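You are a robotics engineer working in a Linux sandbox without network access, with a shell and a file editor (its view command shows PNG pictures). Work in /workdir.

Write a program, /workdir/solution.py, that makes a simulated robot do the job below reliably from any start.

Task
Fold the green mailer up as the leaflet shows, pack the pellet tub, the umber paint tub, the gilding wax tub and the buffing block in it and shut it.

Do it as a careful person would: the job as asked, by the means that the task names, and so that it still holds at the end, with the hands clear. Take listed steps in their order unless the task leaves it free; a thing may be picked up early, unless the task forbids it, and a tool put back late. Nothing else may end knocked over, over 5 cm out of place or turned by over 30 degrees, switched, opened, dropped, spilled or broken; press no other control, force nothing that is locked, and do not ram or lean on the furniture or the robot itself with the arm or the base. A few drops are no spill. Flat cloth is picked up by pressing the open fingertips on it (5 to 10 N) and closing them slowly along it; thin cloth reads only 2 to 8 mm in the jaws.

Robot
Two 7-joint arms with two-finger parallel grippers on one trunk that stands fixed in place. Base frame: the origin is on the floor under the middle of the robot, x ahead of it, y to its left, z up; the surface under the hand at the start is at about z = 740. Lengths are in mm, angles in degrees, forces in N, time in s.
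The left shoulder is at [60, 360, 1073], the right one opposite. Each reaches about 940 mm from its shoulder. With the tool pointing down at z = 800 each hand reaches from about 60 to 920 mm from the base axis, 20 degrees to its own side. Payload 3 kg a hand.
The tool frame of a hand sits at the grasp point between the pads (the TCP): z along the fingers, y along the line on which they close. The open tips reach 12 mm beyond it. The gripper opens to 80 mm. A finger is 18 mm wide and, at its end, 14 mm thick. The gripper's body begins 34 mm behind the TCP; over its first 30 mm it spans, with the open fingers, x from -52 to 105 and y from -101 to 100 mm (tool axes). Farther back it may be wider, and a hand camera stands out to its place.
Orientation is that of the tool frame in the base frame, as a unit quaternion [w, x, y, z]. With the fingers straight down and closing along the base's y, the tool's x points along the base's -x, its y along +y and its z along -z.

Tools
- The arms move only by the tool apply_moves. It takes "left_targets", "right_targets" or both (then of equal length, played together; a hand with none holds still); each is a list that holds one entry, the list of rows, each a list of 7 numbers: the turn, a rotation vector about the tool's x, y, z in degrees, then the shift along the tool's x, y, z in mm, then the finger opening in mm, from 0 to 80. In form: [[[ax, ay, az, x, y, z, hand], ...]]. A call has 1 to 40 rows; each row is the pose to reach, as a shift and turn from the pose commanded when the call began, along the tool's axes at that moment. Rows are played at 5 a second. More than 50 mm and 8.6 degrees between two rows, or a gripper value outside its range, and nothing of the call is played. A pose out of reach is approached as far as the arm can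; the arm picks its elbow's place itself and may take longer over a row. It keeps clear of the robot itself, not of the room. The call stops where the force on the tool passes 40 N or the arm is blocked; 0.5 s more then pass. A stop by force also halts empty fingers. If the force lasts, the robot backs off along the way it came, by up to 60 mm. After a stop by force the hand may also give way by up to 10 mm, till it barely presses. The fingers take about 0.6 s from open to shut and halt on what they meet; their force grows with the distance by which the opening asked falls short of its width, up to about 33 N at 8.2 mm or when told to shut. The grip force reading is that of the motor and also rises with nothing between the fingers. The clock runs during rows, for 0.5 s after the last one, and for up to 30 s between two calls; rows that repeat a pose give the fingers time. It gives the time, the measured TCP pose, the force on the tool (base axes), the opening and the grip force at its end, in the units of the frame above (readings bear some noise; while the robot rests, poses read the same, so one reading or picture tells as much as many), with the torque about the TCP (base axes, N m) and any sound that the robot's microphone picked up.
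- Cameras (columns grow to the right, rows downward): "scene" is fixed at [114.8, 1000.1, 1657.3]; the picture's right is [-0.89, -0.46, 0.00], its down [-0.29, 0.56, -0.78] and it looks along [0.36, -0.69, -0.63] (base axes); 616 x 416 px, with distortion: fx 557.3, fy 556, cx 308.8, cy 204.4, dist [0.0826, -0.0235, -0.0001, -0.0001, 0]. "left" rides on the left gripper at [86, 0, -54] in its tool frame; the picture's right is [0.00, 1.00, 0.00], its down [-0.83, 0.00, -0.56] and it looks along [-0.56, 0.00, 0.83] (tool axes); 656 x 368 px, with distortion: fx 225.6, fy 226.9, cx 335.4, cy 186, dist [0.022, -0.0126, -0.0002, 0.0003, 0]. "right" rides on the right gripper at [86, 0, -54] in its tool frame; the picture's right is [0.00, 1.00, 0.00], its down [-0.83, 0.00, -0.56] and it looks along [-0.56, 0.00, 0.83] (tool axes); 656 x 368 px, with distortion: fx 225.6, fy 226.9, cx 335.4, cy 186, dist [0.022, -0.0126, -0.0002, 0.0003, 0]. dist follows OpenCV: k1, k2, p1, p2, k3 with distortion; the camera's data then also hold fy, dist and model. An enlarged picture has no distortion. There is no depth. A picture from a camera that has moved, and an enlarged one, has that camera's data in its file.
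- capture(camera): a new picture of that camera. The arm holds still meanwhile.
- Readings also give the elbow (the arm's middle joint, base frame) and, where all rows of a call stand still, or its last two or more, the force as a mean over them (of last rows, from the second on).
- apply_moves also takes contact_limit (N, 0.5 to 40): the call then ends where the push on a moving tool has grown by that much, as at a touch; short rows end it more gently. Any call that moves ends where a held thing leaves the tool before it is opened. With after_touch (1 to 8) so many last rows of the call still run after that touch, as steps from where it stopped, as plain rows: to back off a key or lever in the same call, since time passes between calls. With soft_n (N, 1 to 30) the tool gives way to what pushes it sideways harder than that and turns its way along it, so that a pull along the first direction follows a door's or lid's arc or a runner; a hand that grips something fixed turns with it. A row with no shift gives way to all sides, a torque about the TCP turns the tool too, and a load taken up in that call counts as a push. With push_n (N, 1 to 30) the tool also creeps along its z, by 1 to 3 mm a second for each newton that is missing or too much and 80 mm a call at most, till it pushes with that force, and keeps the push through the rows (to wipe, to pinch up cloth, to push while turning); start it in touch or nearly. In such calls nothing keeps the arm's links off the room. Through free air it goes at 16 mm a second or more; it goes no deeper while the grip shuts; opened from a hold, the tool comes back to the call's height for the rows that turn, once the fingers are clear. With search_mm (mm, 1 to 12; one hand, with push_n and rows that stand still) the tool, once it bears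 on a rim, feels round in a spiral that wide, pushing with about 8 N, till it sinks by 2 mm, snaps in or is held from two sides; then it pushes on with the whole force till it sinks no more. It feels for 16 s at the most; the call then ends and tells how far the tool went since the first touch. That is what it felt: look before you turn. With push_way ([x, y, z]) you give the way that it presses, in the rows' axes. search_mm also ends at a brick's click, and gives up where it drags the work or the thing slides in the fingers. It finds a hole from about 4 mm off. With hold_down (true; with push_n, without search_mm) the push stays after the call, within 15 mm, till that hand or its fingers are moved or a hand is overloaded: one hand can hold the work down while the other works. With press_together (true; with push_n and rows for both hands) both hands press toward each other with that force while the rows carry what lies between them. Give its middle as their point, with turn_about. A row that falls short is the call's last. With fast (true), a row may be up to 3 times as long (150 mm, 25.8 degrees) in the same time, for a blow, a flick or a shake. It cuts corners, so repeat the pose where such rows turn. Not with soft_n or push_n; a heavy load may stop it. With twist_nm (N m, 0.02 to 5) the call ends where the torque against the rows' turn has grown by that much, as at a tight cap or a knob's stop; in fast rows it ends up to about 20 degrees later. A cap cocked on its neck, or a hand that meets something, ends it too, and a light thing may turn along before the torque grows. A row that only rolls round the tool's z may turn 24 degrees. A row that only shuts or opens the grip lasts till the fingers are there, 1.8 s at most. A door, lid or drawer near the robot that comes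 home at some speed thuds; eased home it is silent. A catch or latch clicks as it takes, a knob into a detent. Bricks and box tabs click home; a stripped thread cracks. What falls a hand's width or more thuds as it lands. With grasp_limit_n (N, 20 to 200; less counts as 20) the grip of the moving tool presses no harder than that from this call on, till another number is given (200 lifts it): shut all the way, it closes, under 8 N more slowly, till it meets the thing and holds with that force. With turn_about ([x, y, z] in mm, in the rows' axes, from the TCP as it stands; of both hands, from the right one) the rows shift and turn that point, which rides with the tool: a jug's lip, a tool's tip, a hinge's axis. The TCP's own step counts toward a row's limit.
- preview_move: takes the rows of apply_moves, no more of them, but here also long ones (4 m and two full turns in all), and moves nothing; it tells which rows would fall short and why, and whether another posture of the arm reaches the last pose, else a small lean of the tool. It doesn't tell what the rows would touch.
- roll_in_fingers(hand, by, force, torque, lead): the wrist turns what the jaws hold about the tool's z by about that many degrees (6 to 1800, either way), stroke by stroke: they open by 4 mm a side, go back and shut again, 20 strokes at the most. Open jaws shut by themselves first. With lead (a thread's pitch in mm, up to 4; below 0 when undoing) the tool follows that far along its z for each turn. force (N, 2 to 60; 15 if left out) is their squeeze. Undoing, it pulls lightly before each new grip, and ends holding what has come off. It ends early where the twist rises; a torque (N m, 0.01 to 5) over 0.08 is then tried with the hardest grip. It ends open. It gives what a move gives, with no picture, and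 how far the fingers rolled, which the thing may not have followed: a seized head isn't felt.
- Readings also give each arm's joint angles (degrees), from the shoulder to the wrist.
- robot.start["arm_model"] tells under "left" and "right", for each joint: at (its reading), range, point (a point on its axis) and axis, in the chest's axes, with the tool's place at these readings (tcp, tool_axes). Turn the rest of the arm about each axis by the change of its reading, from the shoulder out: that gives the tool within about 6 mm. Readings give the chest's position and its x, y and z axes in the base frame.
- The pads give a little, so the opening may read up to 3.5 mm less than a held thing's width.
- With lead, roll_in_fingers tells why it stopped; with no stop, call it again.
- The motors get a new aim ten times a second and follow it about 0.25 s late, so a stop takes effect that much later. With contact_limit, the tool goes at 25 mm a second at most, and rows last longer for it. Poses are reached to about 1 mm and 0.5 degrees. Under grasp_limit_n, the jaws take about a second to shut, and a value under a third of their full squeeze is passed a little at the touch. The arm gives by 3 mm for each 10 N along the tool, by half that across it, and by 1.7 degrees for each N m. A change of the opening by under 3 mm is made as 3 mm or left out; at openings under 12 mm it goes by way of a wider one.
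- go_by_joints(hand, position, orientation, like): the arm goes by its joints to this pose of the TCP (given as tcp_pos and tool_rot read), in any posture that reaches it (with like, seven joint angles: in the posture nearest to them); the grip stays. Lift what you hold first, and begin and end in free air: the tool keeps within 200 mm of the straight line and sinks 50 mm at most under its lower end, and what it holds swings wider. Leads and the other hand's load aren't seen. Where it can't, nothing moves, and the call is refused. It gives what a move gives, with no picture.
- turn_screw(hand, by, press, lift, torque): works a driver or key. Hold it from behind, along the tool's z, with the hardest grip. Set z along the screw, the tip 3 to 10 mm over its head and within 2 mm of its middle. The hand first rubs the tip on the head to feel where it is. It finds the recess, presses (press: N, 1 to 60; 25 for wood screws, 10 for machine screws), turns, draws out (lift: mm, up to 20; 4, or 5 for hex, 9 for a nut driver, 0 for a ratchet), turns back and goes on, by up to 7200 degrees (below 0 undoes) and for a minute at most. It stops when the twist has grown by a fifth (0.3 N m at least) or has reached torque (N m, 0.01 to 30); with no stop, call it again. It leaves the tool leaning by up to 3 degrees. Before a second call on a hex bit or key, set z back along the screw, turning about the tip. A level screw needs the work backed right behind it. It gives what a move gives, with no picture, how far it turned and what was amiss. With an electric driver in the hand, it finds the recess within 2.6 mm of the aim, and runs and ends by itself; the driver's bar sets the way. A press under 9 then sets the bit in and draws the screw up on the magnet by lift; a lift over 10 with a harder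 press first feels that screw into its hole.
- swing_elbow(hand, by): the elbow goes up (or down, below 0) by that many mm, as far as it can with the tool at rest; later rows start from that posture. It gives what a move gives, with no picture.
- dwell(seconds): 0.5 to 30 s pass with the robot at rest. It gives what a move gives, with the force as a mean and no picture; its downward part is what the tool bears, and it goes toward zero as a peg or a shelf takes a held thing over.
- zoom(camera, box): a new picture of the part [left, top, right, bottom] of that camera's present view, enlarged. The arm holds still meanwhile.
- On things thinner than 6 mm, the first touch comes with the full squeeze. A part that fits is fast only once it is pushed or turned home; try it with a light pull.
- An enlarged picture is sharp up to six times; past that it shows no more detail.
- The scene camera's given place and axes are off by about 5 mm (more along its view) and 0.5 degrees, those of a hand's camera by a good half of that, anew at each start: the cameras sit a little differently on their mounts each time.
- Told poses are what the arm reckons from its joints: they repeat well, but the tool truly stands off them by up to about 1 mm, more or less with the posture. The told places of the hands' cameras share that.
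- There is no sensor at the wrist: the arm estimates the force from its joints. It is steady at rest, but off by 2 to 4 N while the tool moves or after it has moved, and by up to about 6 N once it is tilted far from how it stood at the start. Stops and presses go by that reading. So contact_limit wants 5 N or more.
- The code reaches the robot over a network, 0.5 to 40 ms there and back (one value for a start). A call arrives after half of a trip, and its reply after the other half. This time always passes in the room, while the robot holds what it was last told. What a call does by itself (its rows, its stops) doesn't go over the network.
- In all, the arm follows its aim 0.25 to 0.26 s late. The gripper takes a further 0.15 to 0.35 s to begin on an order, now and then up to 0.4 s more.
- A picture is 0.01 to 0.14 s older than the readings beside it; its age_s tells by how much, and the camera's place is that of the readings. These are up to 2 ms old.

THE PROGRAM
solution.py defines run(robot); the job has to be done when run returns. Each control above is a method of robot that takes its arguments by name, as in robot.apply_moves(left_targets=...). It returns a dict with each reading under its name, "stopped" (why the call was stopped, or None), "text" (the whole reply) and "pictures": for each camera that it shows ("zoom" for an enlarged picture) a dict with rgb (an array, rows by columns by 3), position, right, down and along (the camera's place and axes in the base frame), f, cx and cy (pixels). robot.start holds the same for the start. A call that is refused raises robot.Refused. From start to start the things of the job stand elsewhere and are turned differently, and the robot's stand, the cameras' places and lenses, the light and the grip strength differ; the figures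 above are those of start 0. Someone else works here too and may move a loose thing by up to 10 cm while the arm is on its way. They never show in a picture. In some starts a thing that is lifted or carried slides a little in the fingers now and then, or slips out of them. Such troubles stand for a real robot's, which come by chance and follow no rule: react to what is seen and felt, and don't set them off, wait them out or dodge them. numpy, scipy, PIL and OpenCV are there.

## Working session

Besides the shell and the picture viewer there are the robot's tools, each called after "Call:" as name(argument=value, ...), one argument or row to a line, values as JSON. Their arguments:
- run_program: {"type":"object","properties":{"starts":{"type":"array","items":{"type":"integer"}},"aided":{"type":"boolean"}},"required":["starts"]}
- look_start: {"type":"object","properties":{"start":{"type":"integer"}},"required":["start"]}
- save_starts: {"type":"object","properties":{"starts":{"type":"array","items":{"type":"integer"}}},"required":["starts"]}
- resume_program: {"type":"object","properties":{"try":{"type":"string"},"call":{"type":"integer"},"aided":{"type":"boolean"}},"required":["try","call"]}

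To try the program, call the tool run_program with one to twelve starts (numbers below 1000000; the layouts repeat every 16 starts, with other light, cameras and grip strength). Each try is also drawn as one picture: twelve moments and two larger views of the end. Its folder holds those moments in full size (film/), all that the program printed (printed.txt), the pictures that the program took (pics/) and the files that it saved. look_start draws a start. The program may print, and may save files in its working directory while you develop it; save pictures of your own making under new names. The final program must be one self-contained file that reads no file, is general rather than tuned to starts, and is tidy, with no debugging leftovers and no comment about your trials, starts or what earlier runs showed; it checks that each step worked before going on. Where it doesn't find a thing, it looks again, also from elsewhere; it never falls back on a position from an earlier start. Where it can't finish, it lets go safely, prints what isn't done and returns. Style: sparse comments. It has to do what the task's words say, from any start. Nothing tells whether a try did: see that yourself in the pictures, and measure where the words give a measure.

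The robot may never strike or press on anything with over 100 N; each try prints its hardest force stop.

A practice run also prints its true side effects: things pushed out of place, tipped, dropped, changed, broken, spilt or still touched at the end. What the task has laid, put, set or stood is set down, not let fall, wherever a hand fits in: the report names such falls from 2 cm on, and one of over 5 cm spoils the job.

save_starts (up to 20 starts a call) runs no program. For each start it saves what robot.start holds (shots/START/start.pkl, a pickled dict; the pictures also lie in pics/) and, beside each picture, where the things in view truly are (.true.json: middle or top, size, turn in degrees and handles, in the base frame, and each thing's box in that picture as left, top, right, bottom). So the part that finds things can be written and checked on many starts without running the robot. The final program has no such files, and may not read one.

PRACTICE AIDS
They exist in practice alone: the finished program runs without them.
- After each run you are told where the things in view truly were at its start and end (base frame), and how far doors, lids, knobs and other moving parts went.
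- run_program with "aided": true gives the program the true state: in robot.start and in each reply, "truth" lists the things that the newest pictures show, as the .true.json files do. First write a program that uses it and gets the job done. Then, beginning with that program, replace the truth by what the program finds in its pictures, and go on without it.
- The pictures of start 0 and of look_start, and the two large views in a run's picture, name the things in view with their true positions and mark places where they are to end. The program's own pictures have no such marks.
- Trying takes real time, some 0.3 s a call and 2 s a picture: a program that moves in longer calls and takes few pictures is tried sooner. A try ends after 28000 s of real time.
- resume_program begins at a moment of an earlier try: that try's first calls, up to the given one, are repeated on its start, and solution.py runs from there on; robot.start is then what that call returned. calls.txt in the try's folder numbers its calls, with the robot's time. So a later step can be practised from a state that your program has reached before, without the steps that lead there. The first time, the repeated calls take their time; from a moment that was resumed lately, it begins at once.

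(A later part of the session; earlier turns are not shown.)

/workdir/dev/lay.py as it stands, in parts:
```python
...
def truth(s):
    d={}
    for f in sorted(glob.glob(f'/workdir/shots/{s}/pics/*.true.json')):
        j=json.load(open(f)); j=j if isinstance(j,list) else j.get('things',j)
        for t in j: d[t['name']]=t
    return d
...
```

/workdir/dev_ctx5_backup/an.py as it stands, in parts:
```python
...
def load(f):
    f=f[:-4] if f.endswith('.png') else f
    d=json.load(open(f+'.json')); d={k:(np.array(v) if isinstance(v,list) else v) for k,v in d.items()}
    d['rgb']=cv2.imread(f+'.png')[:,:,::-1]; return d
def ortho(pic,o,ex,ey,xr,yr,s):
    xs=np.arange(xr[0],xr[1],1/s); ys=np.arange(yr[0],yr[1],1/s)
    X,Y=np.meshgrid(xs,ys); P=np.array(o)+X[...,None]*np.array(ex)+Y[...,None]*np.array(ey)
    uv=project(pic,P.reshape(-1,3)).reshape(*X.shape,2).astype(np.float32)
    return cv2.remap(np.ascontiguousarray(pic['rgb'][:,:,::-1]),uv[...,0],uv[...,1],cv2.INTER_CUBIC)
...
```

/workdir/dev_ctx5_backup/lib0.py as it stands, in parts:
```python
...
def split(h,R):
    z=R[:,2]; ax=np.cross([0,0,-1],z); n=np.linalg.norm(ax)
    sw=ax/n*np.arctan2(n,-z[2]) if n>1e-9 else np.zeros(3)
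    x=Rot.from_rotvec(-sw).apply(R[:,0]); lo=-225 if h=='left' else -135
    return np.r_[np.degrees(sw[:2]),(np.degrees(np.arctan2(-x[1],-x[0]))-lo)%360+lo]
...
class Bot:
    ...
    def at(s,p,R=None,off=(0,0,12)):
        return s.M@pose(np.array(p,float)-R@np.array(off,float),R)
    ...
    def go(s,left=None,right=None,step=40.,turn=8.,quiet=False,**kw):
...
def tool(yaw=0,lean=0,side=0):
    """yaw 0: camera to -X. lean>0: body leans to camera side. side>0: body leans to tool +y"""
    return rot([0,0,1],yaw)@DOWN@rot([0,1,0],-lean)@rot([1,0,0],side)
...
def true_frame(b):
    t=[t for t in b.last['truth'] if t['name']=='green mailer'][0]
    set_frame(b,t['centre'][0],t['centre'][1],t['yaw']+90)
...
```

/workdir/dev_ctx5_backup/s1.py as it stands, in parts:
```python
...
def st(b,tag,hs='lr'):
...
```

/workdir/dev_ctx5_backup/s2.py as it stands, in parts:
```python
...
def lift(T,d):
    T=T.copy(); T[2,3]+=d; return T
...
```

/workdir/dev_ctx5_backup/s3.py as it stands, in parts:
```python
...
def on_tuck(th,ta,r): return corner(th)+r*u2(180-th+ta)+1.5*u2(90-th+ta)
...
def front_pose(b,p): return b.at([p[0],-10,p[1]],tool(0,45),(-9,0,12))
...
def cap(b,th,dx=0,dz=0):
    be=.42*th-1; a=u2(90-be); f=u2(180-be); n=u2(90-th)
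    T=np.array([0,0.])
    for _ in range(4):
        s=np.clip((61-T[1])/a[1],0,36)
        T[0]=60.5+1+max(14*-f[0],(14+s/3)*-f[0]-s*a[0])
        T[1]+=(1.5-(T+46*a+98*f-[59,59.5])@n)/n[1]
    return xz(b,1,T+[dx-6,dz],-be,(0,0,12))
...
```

View /workdir/pics/lay.png

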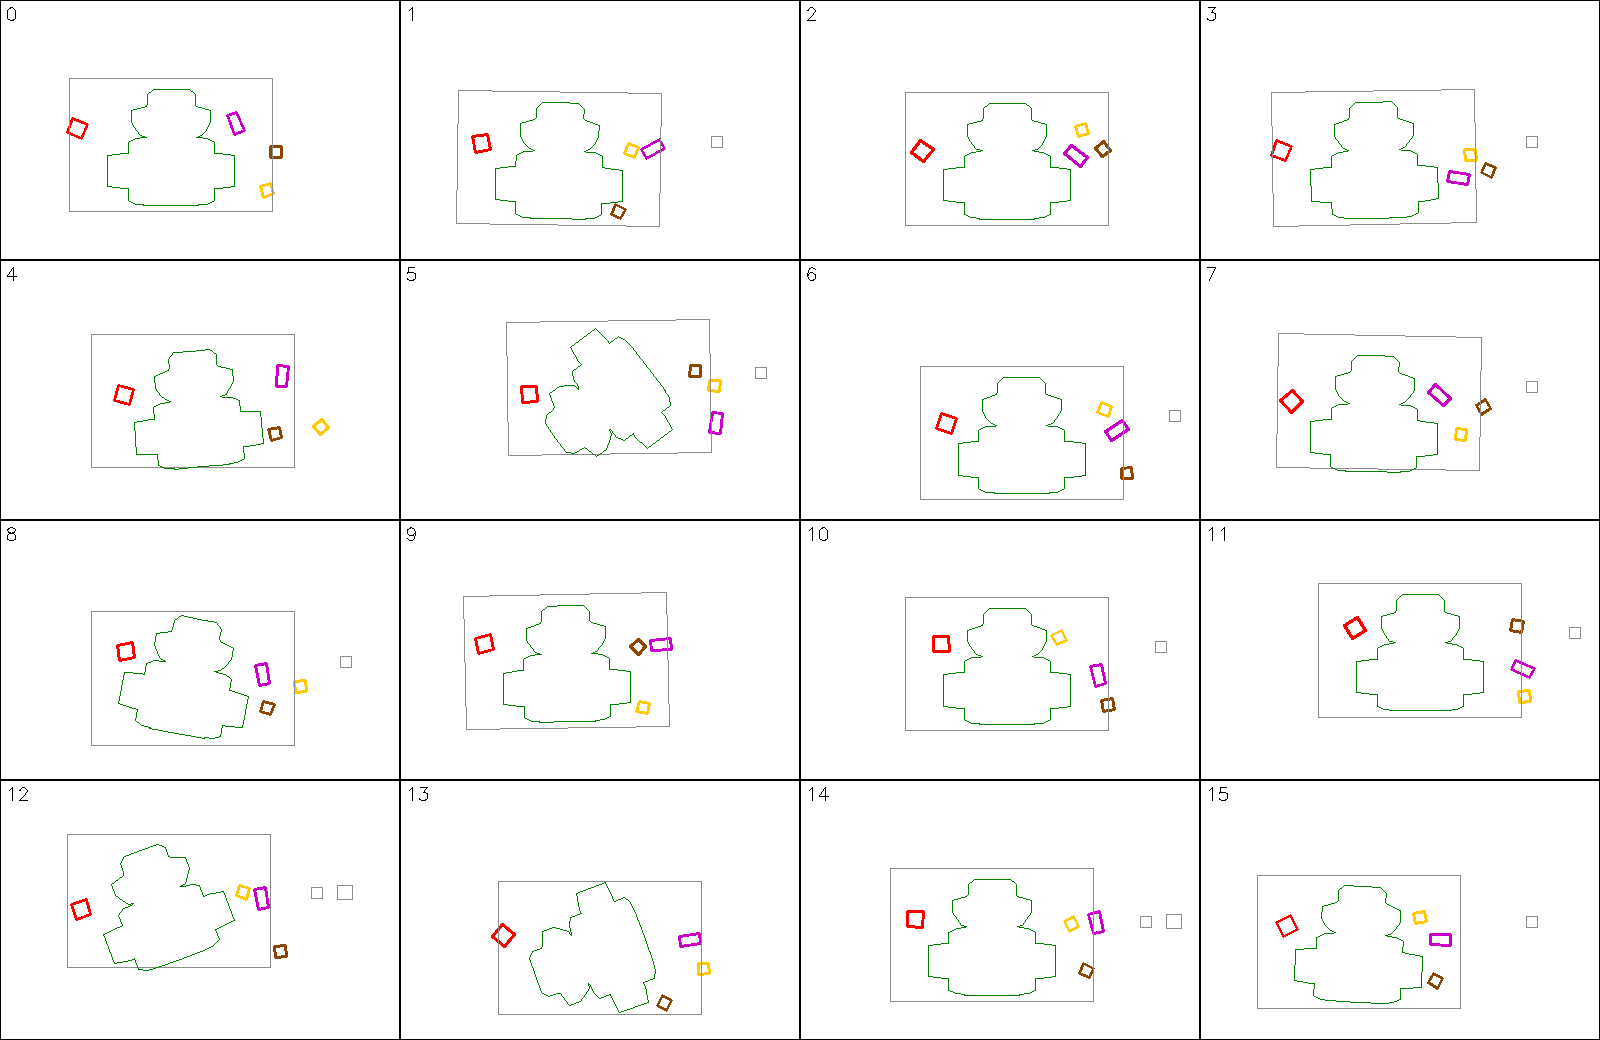

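```bash
cd /workdir && cat > dev/e9.py <<'E'

HIDE='LIW LOW LWT RIW RWT ROW RBE LBE LFE RFE'.split()
def lower2(b):
    P=lambda z,y=92.5: b.at([0,y,z],tool(90,-85),(-9,0,12))
    F=lambda th,lean: b.at([59-138*np.cos(np.radians(th)),0,59.5+138*np.sin(np.radians(th))+1.5],tool(0,lean),(9,0,12))
    b.go(left=[(b.at([-50,240,200],tool(0,0)),70),b.at([-10,220,150],tool(90,-40)),P(90,150),P(72)],right=[(b.at([-40,-200,260],tool(0,0)),60),lift(F(108,0),70)],quiet=True); st(b,'over')
    for z in (62,59,56.5):
        b.go(left=[P(z)]*3,step=5,quiet=True); st(b,z,'l')
    b.go(right=[F(108,0)],quiet=True)
    for A in ((98,88,78,68),(58,48,38),(28,18,8,0)):
        b.go(right=[F(t,np.interp(t,(10,70),(25,0))) for t in A],step=20,quiet=True); st(b,A[-1])
    B=lambda x,z: b.at([x,0,z],tool(0,25),(-9,0,12))
    for p in ((-82,68),(-82,52),(-79,42),(-72,33)):
        b.go(right=[B(*p)]*2,step=8,quiet=True); st(b,p)
    b.last=b.r.dwell(seconds=5)
    b.go(right=[B(-85,38),B(-105,50),B(-135,70)],step=12,quiet=True); st(b,'rel')
    b.go(left=[P(70),P(85,150),b.at([-10,220,150],tool(90,-40)),b.at([20,200,190],tool(0,0))],quiet=True); st(b,'free')
def shut2(b):
    A=lambda p: front_pose(b,p)
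    b.go(left=[(b.at([70,40,190],tool(-90)),0),cap(b,40,14,50),cap(b,40,12)],right=[A((-150,140))],quiet=True)
    b.go(left=[cap(b,33)],right=[A(on_tuck(36,10,33))],quiet=True); st(b,'cap')
    for ta in (40,55,68,80,92,103,116):
        b.go(right=[A(on_tuck(35,ta,33))]*2,step=8,quiet=True); st(b,ta)
    for th,ta,r in ((27,117,31),(22,116,26),(18,113,20)):
        b.go(left=[cap(b,th)]*2,right=[A(on_tuck(th,ta,r))]*2,step=5,quiet=True); st(b,th)
    b.go(right=[A((-70,80)),A((-110,85))],step=10,quiet=True); st(b,'off')
    b.go(left=[cap(b,th,2) for th in (12,8,4,0,-3,-4)],step=5,quiet=True); st(b,-4,'l')
    b.last=b.r.dwell(seconds=4)
    b.go(left=[cap(b,0,6,10),cap(b,0,8,100)],quiet=True); st(b,'done','l')
def run(robot):
    b=Bot(robot); true_frame(b); st(b,'start'); print(b.M[:3,3],b.grip)
    lower2(b); shut2(b)
E
./mk.sh dev/lib0.py dev/s1.py dev/s2.py dev/s3.py dev/e9.py; tail -12 runs/045_start9/printed.txt; sed -n 225,236p runs/045_start9/calls.txt
```

```text
# (39, 78, 42, 50) w74 M[49 -3  1]y0t0 FW=90 LIW=97 LLW=95 LOW=90 LWT=83 L=64 RIW=98 RLW=96 RWT=82 TF=22 l[-33   0 104]F[1 0 3] 150/152
# (38, 88, 44, 49) w69 M[47 -3  1]y0t0 FW=90 LIW=97 LLW=95 LOW=90 LWT=83 L=65 RIW=98 RLW=96 RWT=82 TF=22 l[-30   0  99]F[2 2 3] 154/148
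# (36, 102, 46, 45) w60 M[43 -3  1]y-1t0 FW=90 LIW=97 LLW=95 LOW=90 LWT=83 L=66 RIW=98 RLW=96 RWT=82 TF=22 l[-24   0  94]F[-1  1  3] 161/148
# (34, 116, 48, 40) w50 M[47 -2  1]y0t0 FW=90 LIW=97 LLW=95 LOW=90 LWT=83 L=68 RIW=98 RLW=96 RWT=82 TF=16 l[-19   1  92]F[-1  0  3] 164/149
# (26, 116, 50, 36) w50 M[47 -2  1]y0t0 FW=90 LIW=97 LLW=95 LOW=90 LWT=83 L=73 RIW=98 RLW=96 RWT=82 TF=14 l[-21   0  82]F[-1 -1  5] 171/148
# (19, 110, 52, 28) w52 M[46 -2  1]y0t0 FW=90 LIW=97 LLW=95 LOW=90 LWT=83 L=76 RIW=98 RLW=96 RWT=82 TF=7 l[-25   0  76]F[1 1 4] 171/150
# free M[38 -4  1]y-2t0 FW=90 LFE=90 LIW=97 LLW=95 LWT=83 L=76 RIW=98 RLW=96 RWT=82 TF=14 l[-39   0  79]F[1 0 2] 163/153
# 12 M[33 -4  1]y-1t0 FW=90 LFE=90 LIW=97 LLW=95 LWT=83 L=80 RIW=98 RLW=96 RWT=82 TF=14 l[-45   0  75]F[1 0 2] 163/155
# 6 M[33 -4  1]y-1t0 FW=90 LFE=90 LIW=97 LLW=95 LWT=83 L=84 RIW=98 RLW=96 RWT=82 TF=14 l[-45   1  69]F[0 0 4] 167/157
# 0 M[33 -4  1]y-1t0 FW=90 LFE=90 LIW=97 LLW=95 LWT=83 L=88 RIW=98 RLW=96 RWT=82 TF=14 l[-46   0  62]F[-1  0  6] 171/157
# -5 M[33 -4  1]y-1t0 FW=90 LFE=90 LIW=97 LLW=95 LWT=83 L=88 RIW=98 RLW=96 RWT=82 TF=13 l[-45   0  61]F[-5  1 17] 172/157
# off M[32 -3  1]y-1t0 FW=90 LFE=90 LIW=97 LLW=95 LWT=83 L=57 RIW=98 RLW=96 RWT=82 TF=14 l[-46   1 122]F[ 0 -1  0] 141/152
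225 461.1 s dwell
226 462.8 s apply_moves
227 465.4 s apply_moves
228 468.0 s apply_moves
229 468.0 s capture
230 468.1 s capture
231 472.8 s apply_moves
232 475.1 s apply_moves
233 478.6 s dwell
234 479.7 s apply_moves
235 481.9 s apply_moves
236 483.2 s apply_moves
```

Call:
resume_program(
  try="runs/045_start9",
  call=230,
  aided=true,
)

```text
start 9: the program ran to its end; ended at 528 s after 31 calls; force stops 0; side effects: none; picture: runs/052_start9/film.png
truly, at the start (base frame, mm): green mailer middle [548.0, 164.0, 750.0], turned -89.0 degrees; pellet tub middle [699.0, 447.0, 764.0], turned -168.0 degrees; green mailer inside top [552.0, 164.0, 752.0], turned -89.0 degrees; umber paint tub middle [690.0, -82.0, 762.0], turned 137.0 degrees; gilding wax tub middle [480.0, -99.0, 760.0], turned 167.0 degrees; buffing block middle [696.0, -161.0, 760.0], turned -86.0 degrees; green mailer left outer wall middle [545.0, 291.0, 750.0], turned to 0.0 degrees (shut 90.0, open 0.0); green mailer left front ear middle [458.0, 283.0, 750.0], turned to -0.0 degrees (shut 90.0, open 0.0); green mailer left wall top middle [544.0, 324.0, 750.0], turned to -0.0 degrees (shut 90.0, open 0.0); green mailer left inner wall middle [543.0, 355.0, 750.0], turned to -0.0 degrees (shut 90.0, open 0.0); green mailer front wall middle [460.0, 162.0, 750.0], turned to 0.0 degrees (shut 90.0, open 0.0); green mailer left back ear middle [632.0, 287.0, 750.0], turned to 0.0 degrees (shut 90.0, open 0.0); green mailer right inner wall middle [552.0, -28.0, 750.0], turned to -0.0 degrees (shut 90.0, open 0.0); green mailer back wall middle [636.0, 166.0, 750.0], turned to -0.0 degrees (shut 90.0, open 0.0); packing board middle [639.0, 166.0, 744.0], turned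 -89.0 degrees; green mailer right wall top middle [551.0, 4.0, 750.0], turned to -0.0 degrees (shut 90.0, open 0.0)
truly, at the end (base frame, mm): green mailer middle [497.0, 160.0, 750.0], turned -89.0 degrees; pellet tub middle [526.0, 203.0, 767.0], turned -169.0 degrees; green mailer inside top [501.0, 160.0, 752.0], turned -89.0 degrees; umber paint tub middle [528.0, 157.0, 765.0], turned 63.0 degrees; gilding wax tub middle [467.0, 196.0, 763.0], turned 56.0 degrees; buffing block middle [483.0, 116.0, 763.0], turned 1.0 degrees; green mailer front wall middle [437.0, 159.0, 779.0], turned to 89.2 degrees (shut 90.0, open 0.0); green mailer tuck flap middle [440.0, 159.0, 780.0], turned to 89.2 degrees (shut 90.0, open 0.0); green mailer back wall middle [555.0, 161.0, 780.0], turned to 91.2 degrees (shut 90.0, open 0.0); green mailer lid middle [497.0, 160.0, 807.0], turned to 90.4 degrees (shut 90.0, open 0.0); packing board middle [640.0, 166.0, 744.0], turned -89.0 degrees; green mailer right wall top middle [498.0, 64.0, 809.0], turned to 81.7 degrees (shut 90.0, open 0.0); green mailer left wall top middle [495.0, 255.0, 809.0], turned to 87.5 degrees (shut 90.0, open 0.0); green mailer right lid wing middle [498.0, 75.0, 786.0], turned to 95.5 degrees (shut 90.0, open 0.0); green mailer left lid wing middle [495.0, 245.0, 786.0], turned to 95.0 degrees (shut 90.0, open 0.0); green mailer right inner wall middle [498.0, 68.0, 781.0], turned to 97.6 degrees (shut 90.0, open 0.0)
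truly, parts that move: green mailer left outer wall turns from 90 (shut) to 0 (open) degrees: 0 at the start, 0 to 90.1 on the way, 90.1 at the end; green mailer left front ear turns from 90 (shut) to 0 (open) degrees: -0 at the start, -0 to -0 on the way, -0 at the end; green mailer left wall top turns from 90 (shut) to 0 (open) degrees: -0 at the start, -0 to 88.1 on the way, 87.5 at the end; green mailer left inner wall turns from 90 (shut) to 0 (open) degrees: -0 at the start, -0 to 96.6 on the way, 91.7 at the end; green mailer front wall turns from 90 (shut) to 0 (open) degrees: 0 at the start, 0 to 91.4 on the way, 89.2 at the end; green mailer left back ear turns from 90 (shut) to 0 (open) degrees: 0 at the start, 0 to 0 on the way, 0 at the end; green mailer right inner wall turns from 90 (shut) to 0 (open) degrees: -0 at the start, -0 to 97.6 on the way, 97.6 at the end; green mailer back wall turns from 90 (shut) to 0 (open) degrees: -0 at the start, -0 to 91.4 on the way, 91.2 at the end
]y0t0 BW=91 FW=90 LLW=95 L=20 RLW=96 TF=2 l[ 0 91 69]F[ 0 -1 15] r[ 16   0 189]F[ 0  0 -1] 75/91
# 38 M[0 0 1]y0t0 BW=91 FW=90 LLW=95 L=50 RLW=96 TF=2 l[ 0 91 69]F[ 1 -1 14] r[-41  -1 149]F[0 2 1] 65/107
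# 0 M[0 0 1]y0t0 BW=91 FW=90 LLW=95 L=88 RLW=96 TF=3 l[ 0 91 69]F[ 0 -1 16] r[-71   0  66]F[-1  0  3] 48/149
# (-82, 68) M[0 0 1]y0t0 BW=91 FW=90 LLW=95 L=88 RLW=96 TF=4 l[ 0 91 69]F[ 0 -1 15] r[-90  -1  65]F[0 2 0] 55/153
# (-82, 52) M[0 0 1]y0t0 BW=91 FW=91 LLW=95 L=87 RLW=96 TF=25 l[ 0 91 69]F[ 1 -1 15] r[-88  -1  51]F[ 2 -1  6] 48/153
# (-79, 42) M[0 0 1]y0t0 BW=91 FW=91 LLW=95 L=87 RLW=96 TF=38 l[ 0 91 69]F[ 1 -1 14] r[-86  -1  45]F[-1 -4 15] 45/154
# (-72, 33) M[0 0 1]y0t0 BW=91 FW=91 LLW=95 L=86 RLW=96 TF=49 l[ 0 91 69]F[ 2 -1 14] r[-83  -1  43]F[-13 -11  30] 43/153
# rel M[0 1 1]y0t0 BW=91 FW=91 LLW=95 L=53 RLW=96 TF=30 l[ 1 91 69]F[ 2 -1 15] r[-143   -2   66]F[ 0  0 -2] 86/158
# free M[0 1 1]y0t0 FW=91 LLW=95 L=53 RLW=96 TF=30 l[ 20 200 190]F[-1  1  0] r[-143   -2   66]F[ 1  1 -1] 153/172
# cap M[3 3 4]y0t2 BW=90 FW=91 LLW=95 L=56 RLW=96 TF=32 l[78  1 41]F[17  0  2] r[-76  -9 137]F[-20  -2   1] 90/86
# 40 M[2 2 1]y0t0 BW=90 FW=91 LLW=95 L=54 RLW=96 TF=54 l[76  0 42]F[8 2 5] r[-76 -10 118]F[-7  1 -2] 80/91
# 55 M[2 2 1]y0t0 BW=90 FW=91 LLW=95 L=55 RLW=96 TF=62 l[76  0 42]F[7 1 5] r[-74 -10 109]F[-6  0 -1] 74/91
# 68 M[2 2 1]y0t0 BW=90 FW=91 LLW=95 L=55 RLW=96 TF=70 l[76  0 41]F[7 1 5] r[-71 -10 102]F[-4 -1  0] 69/91
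# 80 M[1 2 1]y0t0 BW=90 FW=91 LLW=95 L=55 RLW=96 TF=78 l[75  0 41]F[6 1 4] r[-67 -10  96]F[-4  1  0] 64/92
# 92 M[1 2 1]y0t0 BW=90 FW=91 LLW=95 L=55 RLW=96 TF=89 l[75  0 41]F[6 1 4] r[-62 -10  92]F[-5  0  0] 58/91
# 103 M[1 2 1]y0t0 BW=90 FW=91 LLW=95 L=55 RLW=96 TF=100 l[75  0 41]F[6 1 4] r[-56 -10  88]F[-5 -1 -2] 51/88
# 116 M[1 2 1]y0t0 BW=90 FW=91 LLW=95 L=55 RLW=96 TF=113 l[75  0 41]F[6 0 4] r[-49 -10  86]F[-5 -1 -2] 45/86
# 27 M[2 2 1]y0t0 BW=90 FW=91 LLW=95 L=61 RLW=96 TF=112 l[76  0 35]F[4 0 4] r[-51 -11  74]F[-3  1  0] 42/84
# 22 M[3 2 1]y0t0 BW=91 FW=91 LLW=95 L=65 RLW=96 TF=110 l[78 -1 33]F[4 0 6] r[-54 -10  69]F[-4  0 -1] 43/81
# 18 M[3 2 1]y0t0 BW=91 FW=91 LLW=95 L=68 RLW=96 TF=105 l[79 -1 30]F[ 5 -1  5] r[-57 -11  68]F[-4  0 -4] 46/79
# off M[1 2 1]y0t0 BW=91 FW=89 LLW=95 L=69 RLW=96 TF=103 l[78 -1 28]F[ 2 -1  4] r[-116  -11   78]F[ 0  0 -2] 105/116
# -4 M[0 2 1]y0t0 BW=91 FW=89 LLW=95 L=90 RLW=96 TF=89 l[86 -1 16]F[-1  0  6] 103/81
# done M[0 2 1]y0t0 BW=91 FW=89 LLW=95 L=90 RLW=96 TF=89 l[ 90   0 117]F[ 1 -1  0] 107/155
```

```bash
cd /workdir
for r in 028 033 035 036 042 045; do echo "=== $r"; sed -n '/^def run/,$p' runs/${r}_start9/solution.py | cut -c1-220 | head -32; done
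```

```text
=== 028
def run(robot):
    b=Bot(robot); set_frame(b,493,161,2)
    b.go(right=up(b,'right',100),left=shift(b,b.pose('left'),(20,130,0)),quiet=True)
    b.go(left=[put(b,1,(40,260,200)),put(b,1,(-60,200,180),0,-15)],quiet=True); b.shot('left')
    G=pinch(b,'right',-55); st(b,'pinch')
    ears(b,1)
    b.shot('left')
=== 033
def run(robot):
    b=Bot(robot); set_frame(b,493,160,2)
    G=b.pose('right')
    prebend(b,1,G)
    raise1(b,1)
=== 035
def run(robot):
    b=Bot(robot); set_frame(b,493,160,2)
    unpinch(b,'right',b.pose('right'))
    b.go(right=put(b,-1,(-60,220,170),0,-15),left=put(b,1,(-60,200,130),-45,0),quiet=True); b.shot('right')
    G=pinch(b,'left',60,lean=22,z=34); st(b,'pinch')
    ears(b,-1)
    prebend(b,-1,G)
    raise1(b,-1)
    unpinch(b,'left',G)
    earhold(b)
=== 036
def run(robot):
    b=Bot(robot); set_frame(b,494,160,1)
    roll(b,-1)
    b.go(right=put(b,-1,(-40,150,170),0,-10),quiet=True); b.shot('right')
=== 042
def run(robot):
    b=Bot(robot); set_frame(b,494,158,1)
    sg=1; h='left'
    C=lambda z,w: (put(b,sg,(-2,95,z)),w)
    b.go(left=[C(22,20),C(17,20),C(14,20),C(11,20),C(11,20)],quiet=True); st(b,'click')
    b.go(left=[C(90,20),put(b,1,(-60,200,150))],quiet=True)
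    unpinch(b,'right',b.pose('right'))
    b.go(right=put(b,-1,(-60,60,260),-90,20),quiet=True); b.shot('left'); b.shot('scene')
    G=grab_tuck(b,'right',-50)
    wing(b,1)
=== 045
def run(robot):
    b=Bot(robot); set_frame(b,497,159,1)
    for sg in (-1,1):
        o=HAND[-sg]
        b.go(**{o:put(b,-sg,(-20,120,270),-90,20)},quiet=True)
        G=grab_tuck(b,o,-sg*50); b.shot(o)
        wing(b,sg)
        b.go(**{o:[(G,50)]*3+[lift(G,65)]},quiet=True)
        if sg<0: b.go(left=put(b,1,(-40,230,230)),right=put(b,-1,(-40,200,270)),quiet=True)
    b.go(right=put(b,-1,(-40,260,270),-60),left=put(b,1,(-40,150,270),-60),quiet=True); b.shot('right'); b.shot('left')
    crease(b,1)
    shut(b,1)
    b.shot('right'); b.shot('left')
```

```bash
cd /workdir && python3 - <<'E'
import sys; sys.path.insert(0,'dev')
from an import *
from lay import truth
ims=[]
for s in (1,3,5,6,9,11,12,13):
    d=truth(s); m=d['green mailer']['centre']; bx=d['packing board']['centre'][0] if 'packing board' in d else m[0]+91
    p=load(f'shots/{s}/pics/000_scene')
    im=ortho(p,(bx,m[1],740),(0,-1,0),(-1,0,0),(-600,700),(-350,380),.3); ims.append(im)
cv2.imwrite('pics/o.png',np.vstack([np.hstack(ims[i:i+4]) for i in (0,4)]))
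E
```

```text
(no output)
```

View /workdir/pics/o.png

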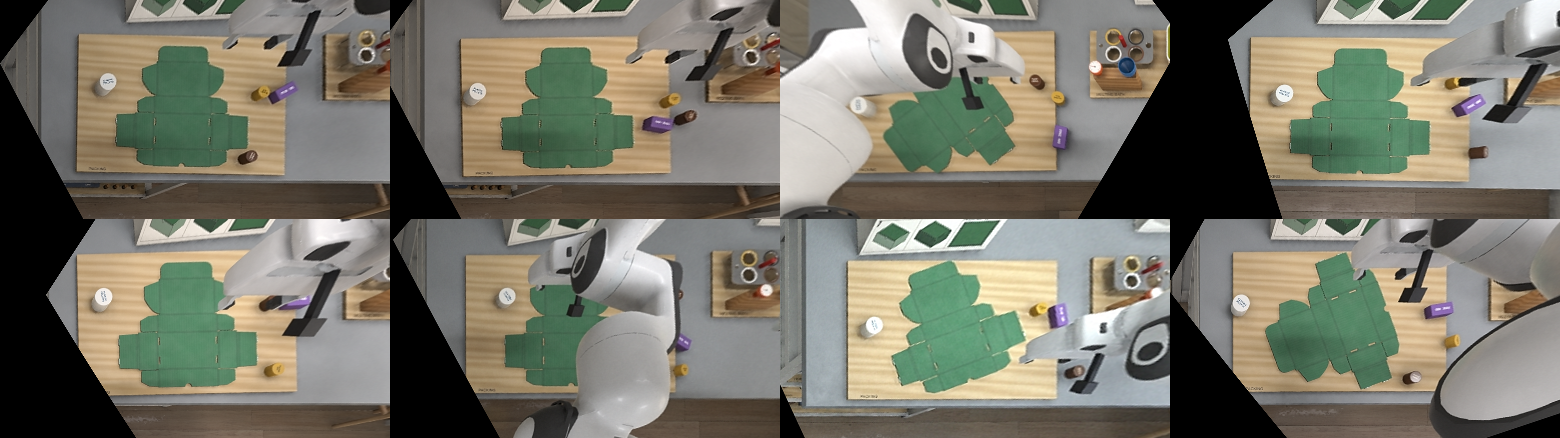

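```bash
cd /workdir && cat runs/*/printed.txt | grep '>>' | sed 's/[0-9.]\+/N/g' | cut -c1-330 | sort | uniq -c | sort -rn | head -24; sed -n '/^def run/,$p' runs/041_start9/solution.py | cut -c1-200 | head -14; cat runs/044_start9/printed.txt | grep -v "^ \|^{" | head -24
```

```text
     13   >> stops so far: N, the hardest at N N
     11   >> stopped in row N (left hand): the force on the tool passed its limit at N N (the readings are from after the stop); the commanded pose is now the measured one
     10   >> left hand out of reach, approached as far as the arm can: row N (row N: joint N, N at its end (N is at the shoulder); short by N mm and N degrees)
      5   >> stopped in row N (right hand): the force on the tool passed its limit at N N (the readings are from after the stop); the commanded pose is now the measured one
      2   >> right hand out of reach, approached as far as the arm can: row N (row N: the arm would meet the other arm; short by N mm and N degrees)
      2   >> heard: click, click
      1   >> stops so far: N, the hardest at N N | stopped in row N (left hand): the force on the tool passed its limit at N N (the readings are from after the stop); the commanded pose is now the measured one
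      1   >> stopped in row N (left hand): the held thing left the tool; the commanded pose is now the measured one
      1   >> heard: thud, thud, thud, thud
      1   >> heard: thud, thud
def run(robot):
    b=Bot(robot); set_frame(b,494,158,1)
    sg=1; h='left'; b.grip[h]=50
    def S(t): st(b,t,'l'); print(b.last[h+'_grip_width'],b.last[h+'_grip_force'],ang(b,'left wall top'),ang(b,'left inner wall'))
    D=lambda y,z,w: (put(b,sg,(-5,y,z),off=(0,-w/2,12)),w)
    C=lambda z,w: (put(b,sg,(-2,95,z)),w)
    b.go(**{h:[D(70,19,34)]*2+[D(80,19,22)]*2+[C(19,0)]*6},step=8,quiet=True); S('sq')
    for z,w in ((15,0),(11,0),(11,5),(11,9),(11,20)):
        b.go(**{h:[C(z,w)]*3},quiet=True); S((z,w))
    b.go(**{h:[C(90,20)]},quiet=True); S('rel')
    unpinch(b,'right',b.pose('right'))
    b.go(right=put(b,-1,(-60,250,170),0,-15),left=put(b,1,(-70,0,190),0,-15),quiet=True); b.shot('left'); st(b,'end')
# start M[0 0 1]y0t0 BW=89 FW=90 LIW=97 LLW=1 LOW=90 LWT=83 RBE=90 RIW=98 ROW=90 RWT=82 l[-38 230 230]F[ 0  1 -1] r[ -38 -230  231]F[-1  1  0] 246/317
52.9 19.2
[0.3, 1.4, 1.7] [-0.3, 1.0, -1.0]
# down M[0 0 1]y0t0 BW=89 FW=90 LIW=97 LLW=1 LOW=90 LWT=83 RBE=90 RIW=98 ROW=90 RWT=82 l[ 0 29 17]F[0 0 1] 148/115
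# push M[2 1 1]y0t0 BW=89 FW=90 LIW=97 LLW=1 LOW=90 LWT=83 RBE=90 RIW=98 ROW=90 RWT=82 l[-10  49  18]F[0 0 0] 163/132
36.5 17.9
[0.4, 0.3, -0.4] [-1.7, 1.1, -0.9]
# down M[2 1 1]y0t0 BW=89 FW=90 LIW=97 LOW=90 LWT=83 RIW=98 ROW=90 RWT=82 r[ -8 -11  17]F[-1  0  1] 110/91
# push M[3 1 1]y0t0 BW=89 FW=90 LIW=97 LOW=90 LWT=83 RIW=98 ROW=90 RWT=82 r[ 4 -1 17]F[-1  0  0] 107/84
36.5 19.1
[0.2, 0.0, 0.4] [-0.2, 1.2, -0.9]
# down M[3 1 1]y0t0 BW=89 FW=90 LIW=97 LOW=90 LWT=83 RFE=90 RIW=98 ROW=90 RWT=82 r[-26  38  21]F[-1 -2  7] 71/40
35.5 19.6
[0.7, 0.6, 0.3] [0.1, 1.2, 0.3]
# down M[3 1 1]y0t0 BW=89 FW=90 LIW=97 LOW=90 LWT=83 RIW=98 ROW=90 RWT=82 r[-12 -42  18]F[ 1 -2  1] 128/121
# end M[3 1 1]y0t0 LFE=90 LIW=97 LLW=1 LOW=90 LWT=83 RFE=90 RIW=98 ROW=90 RWT=82 l[-39 230 200]F[0 1 0] r[ -39 -230  200]F[1 0 0] 245/316
```

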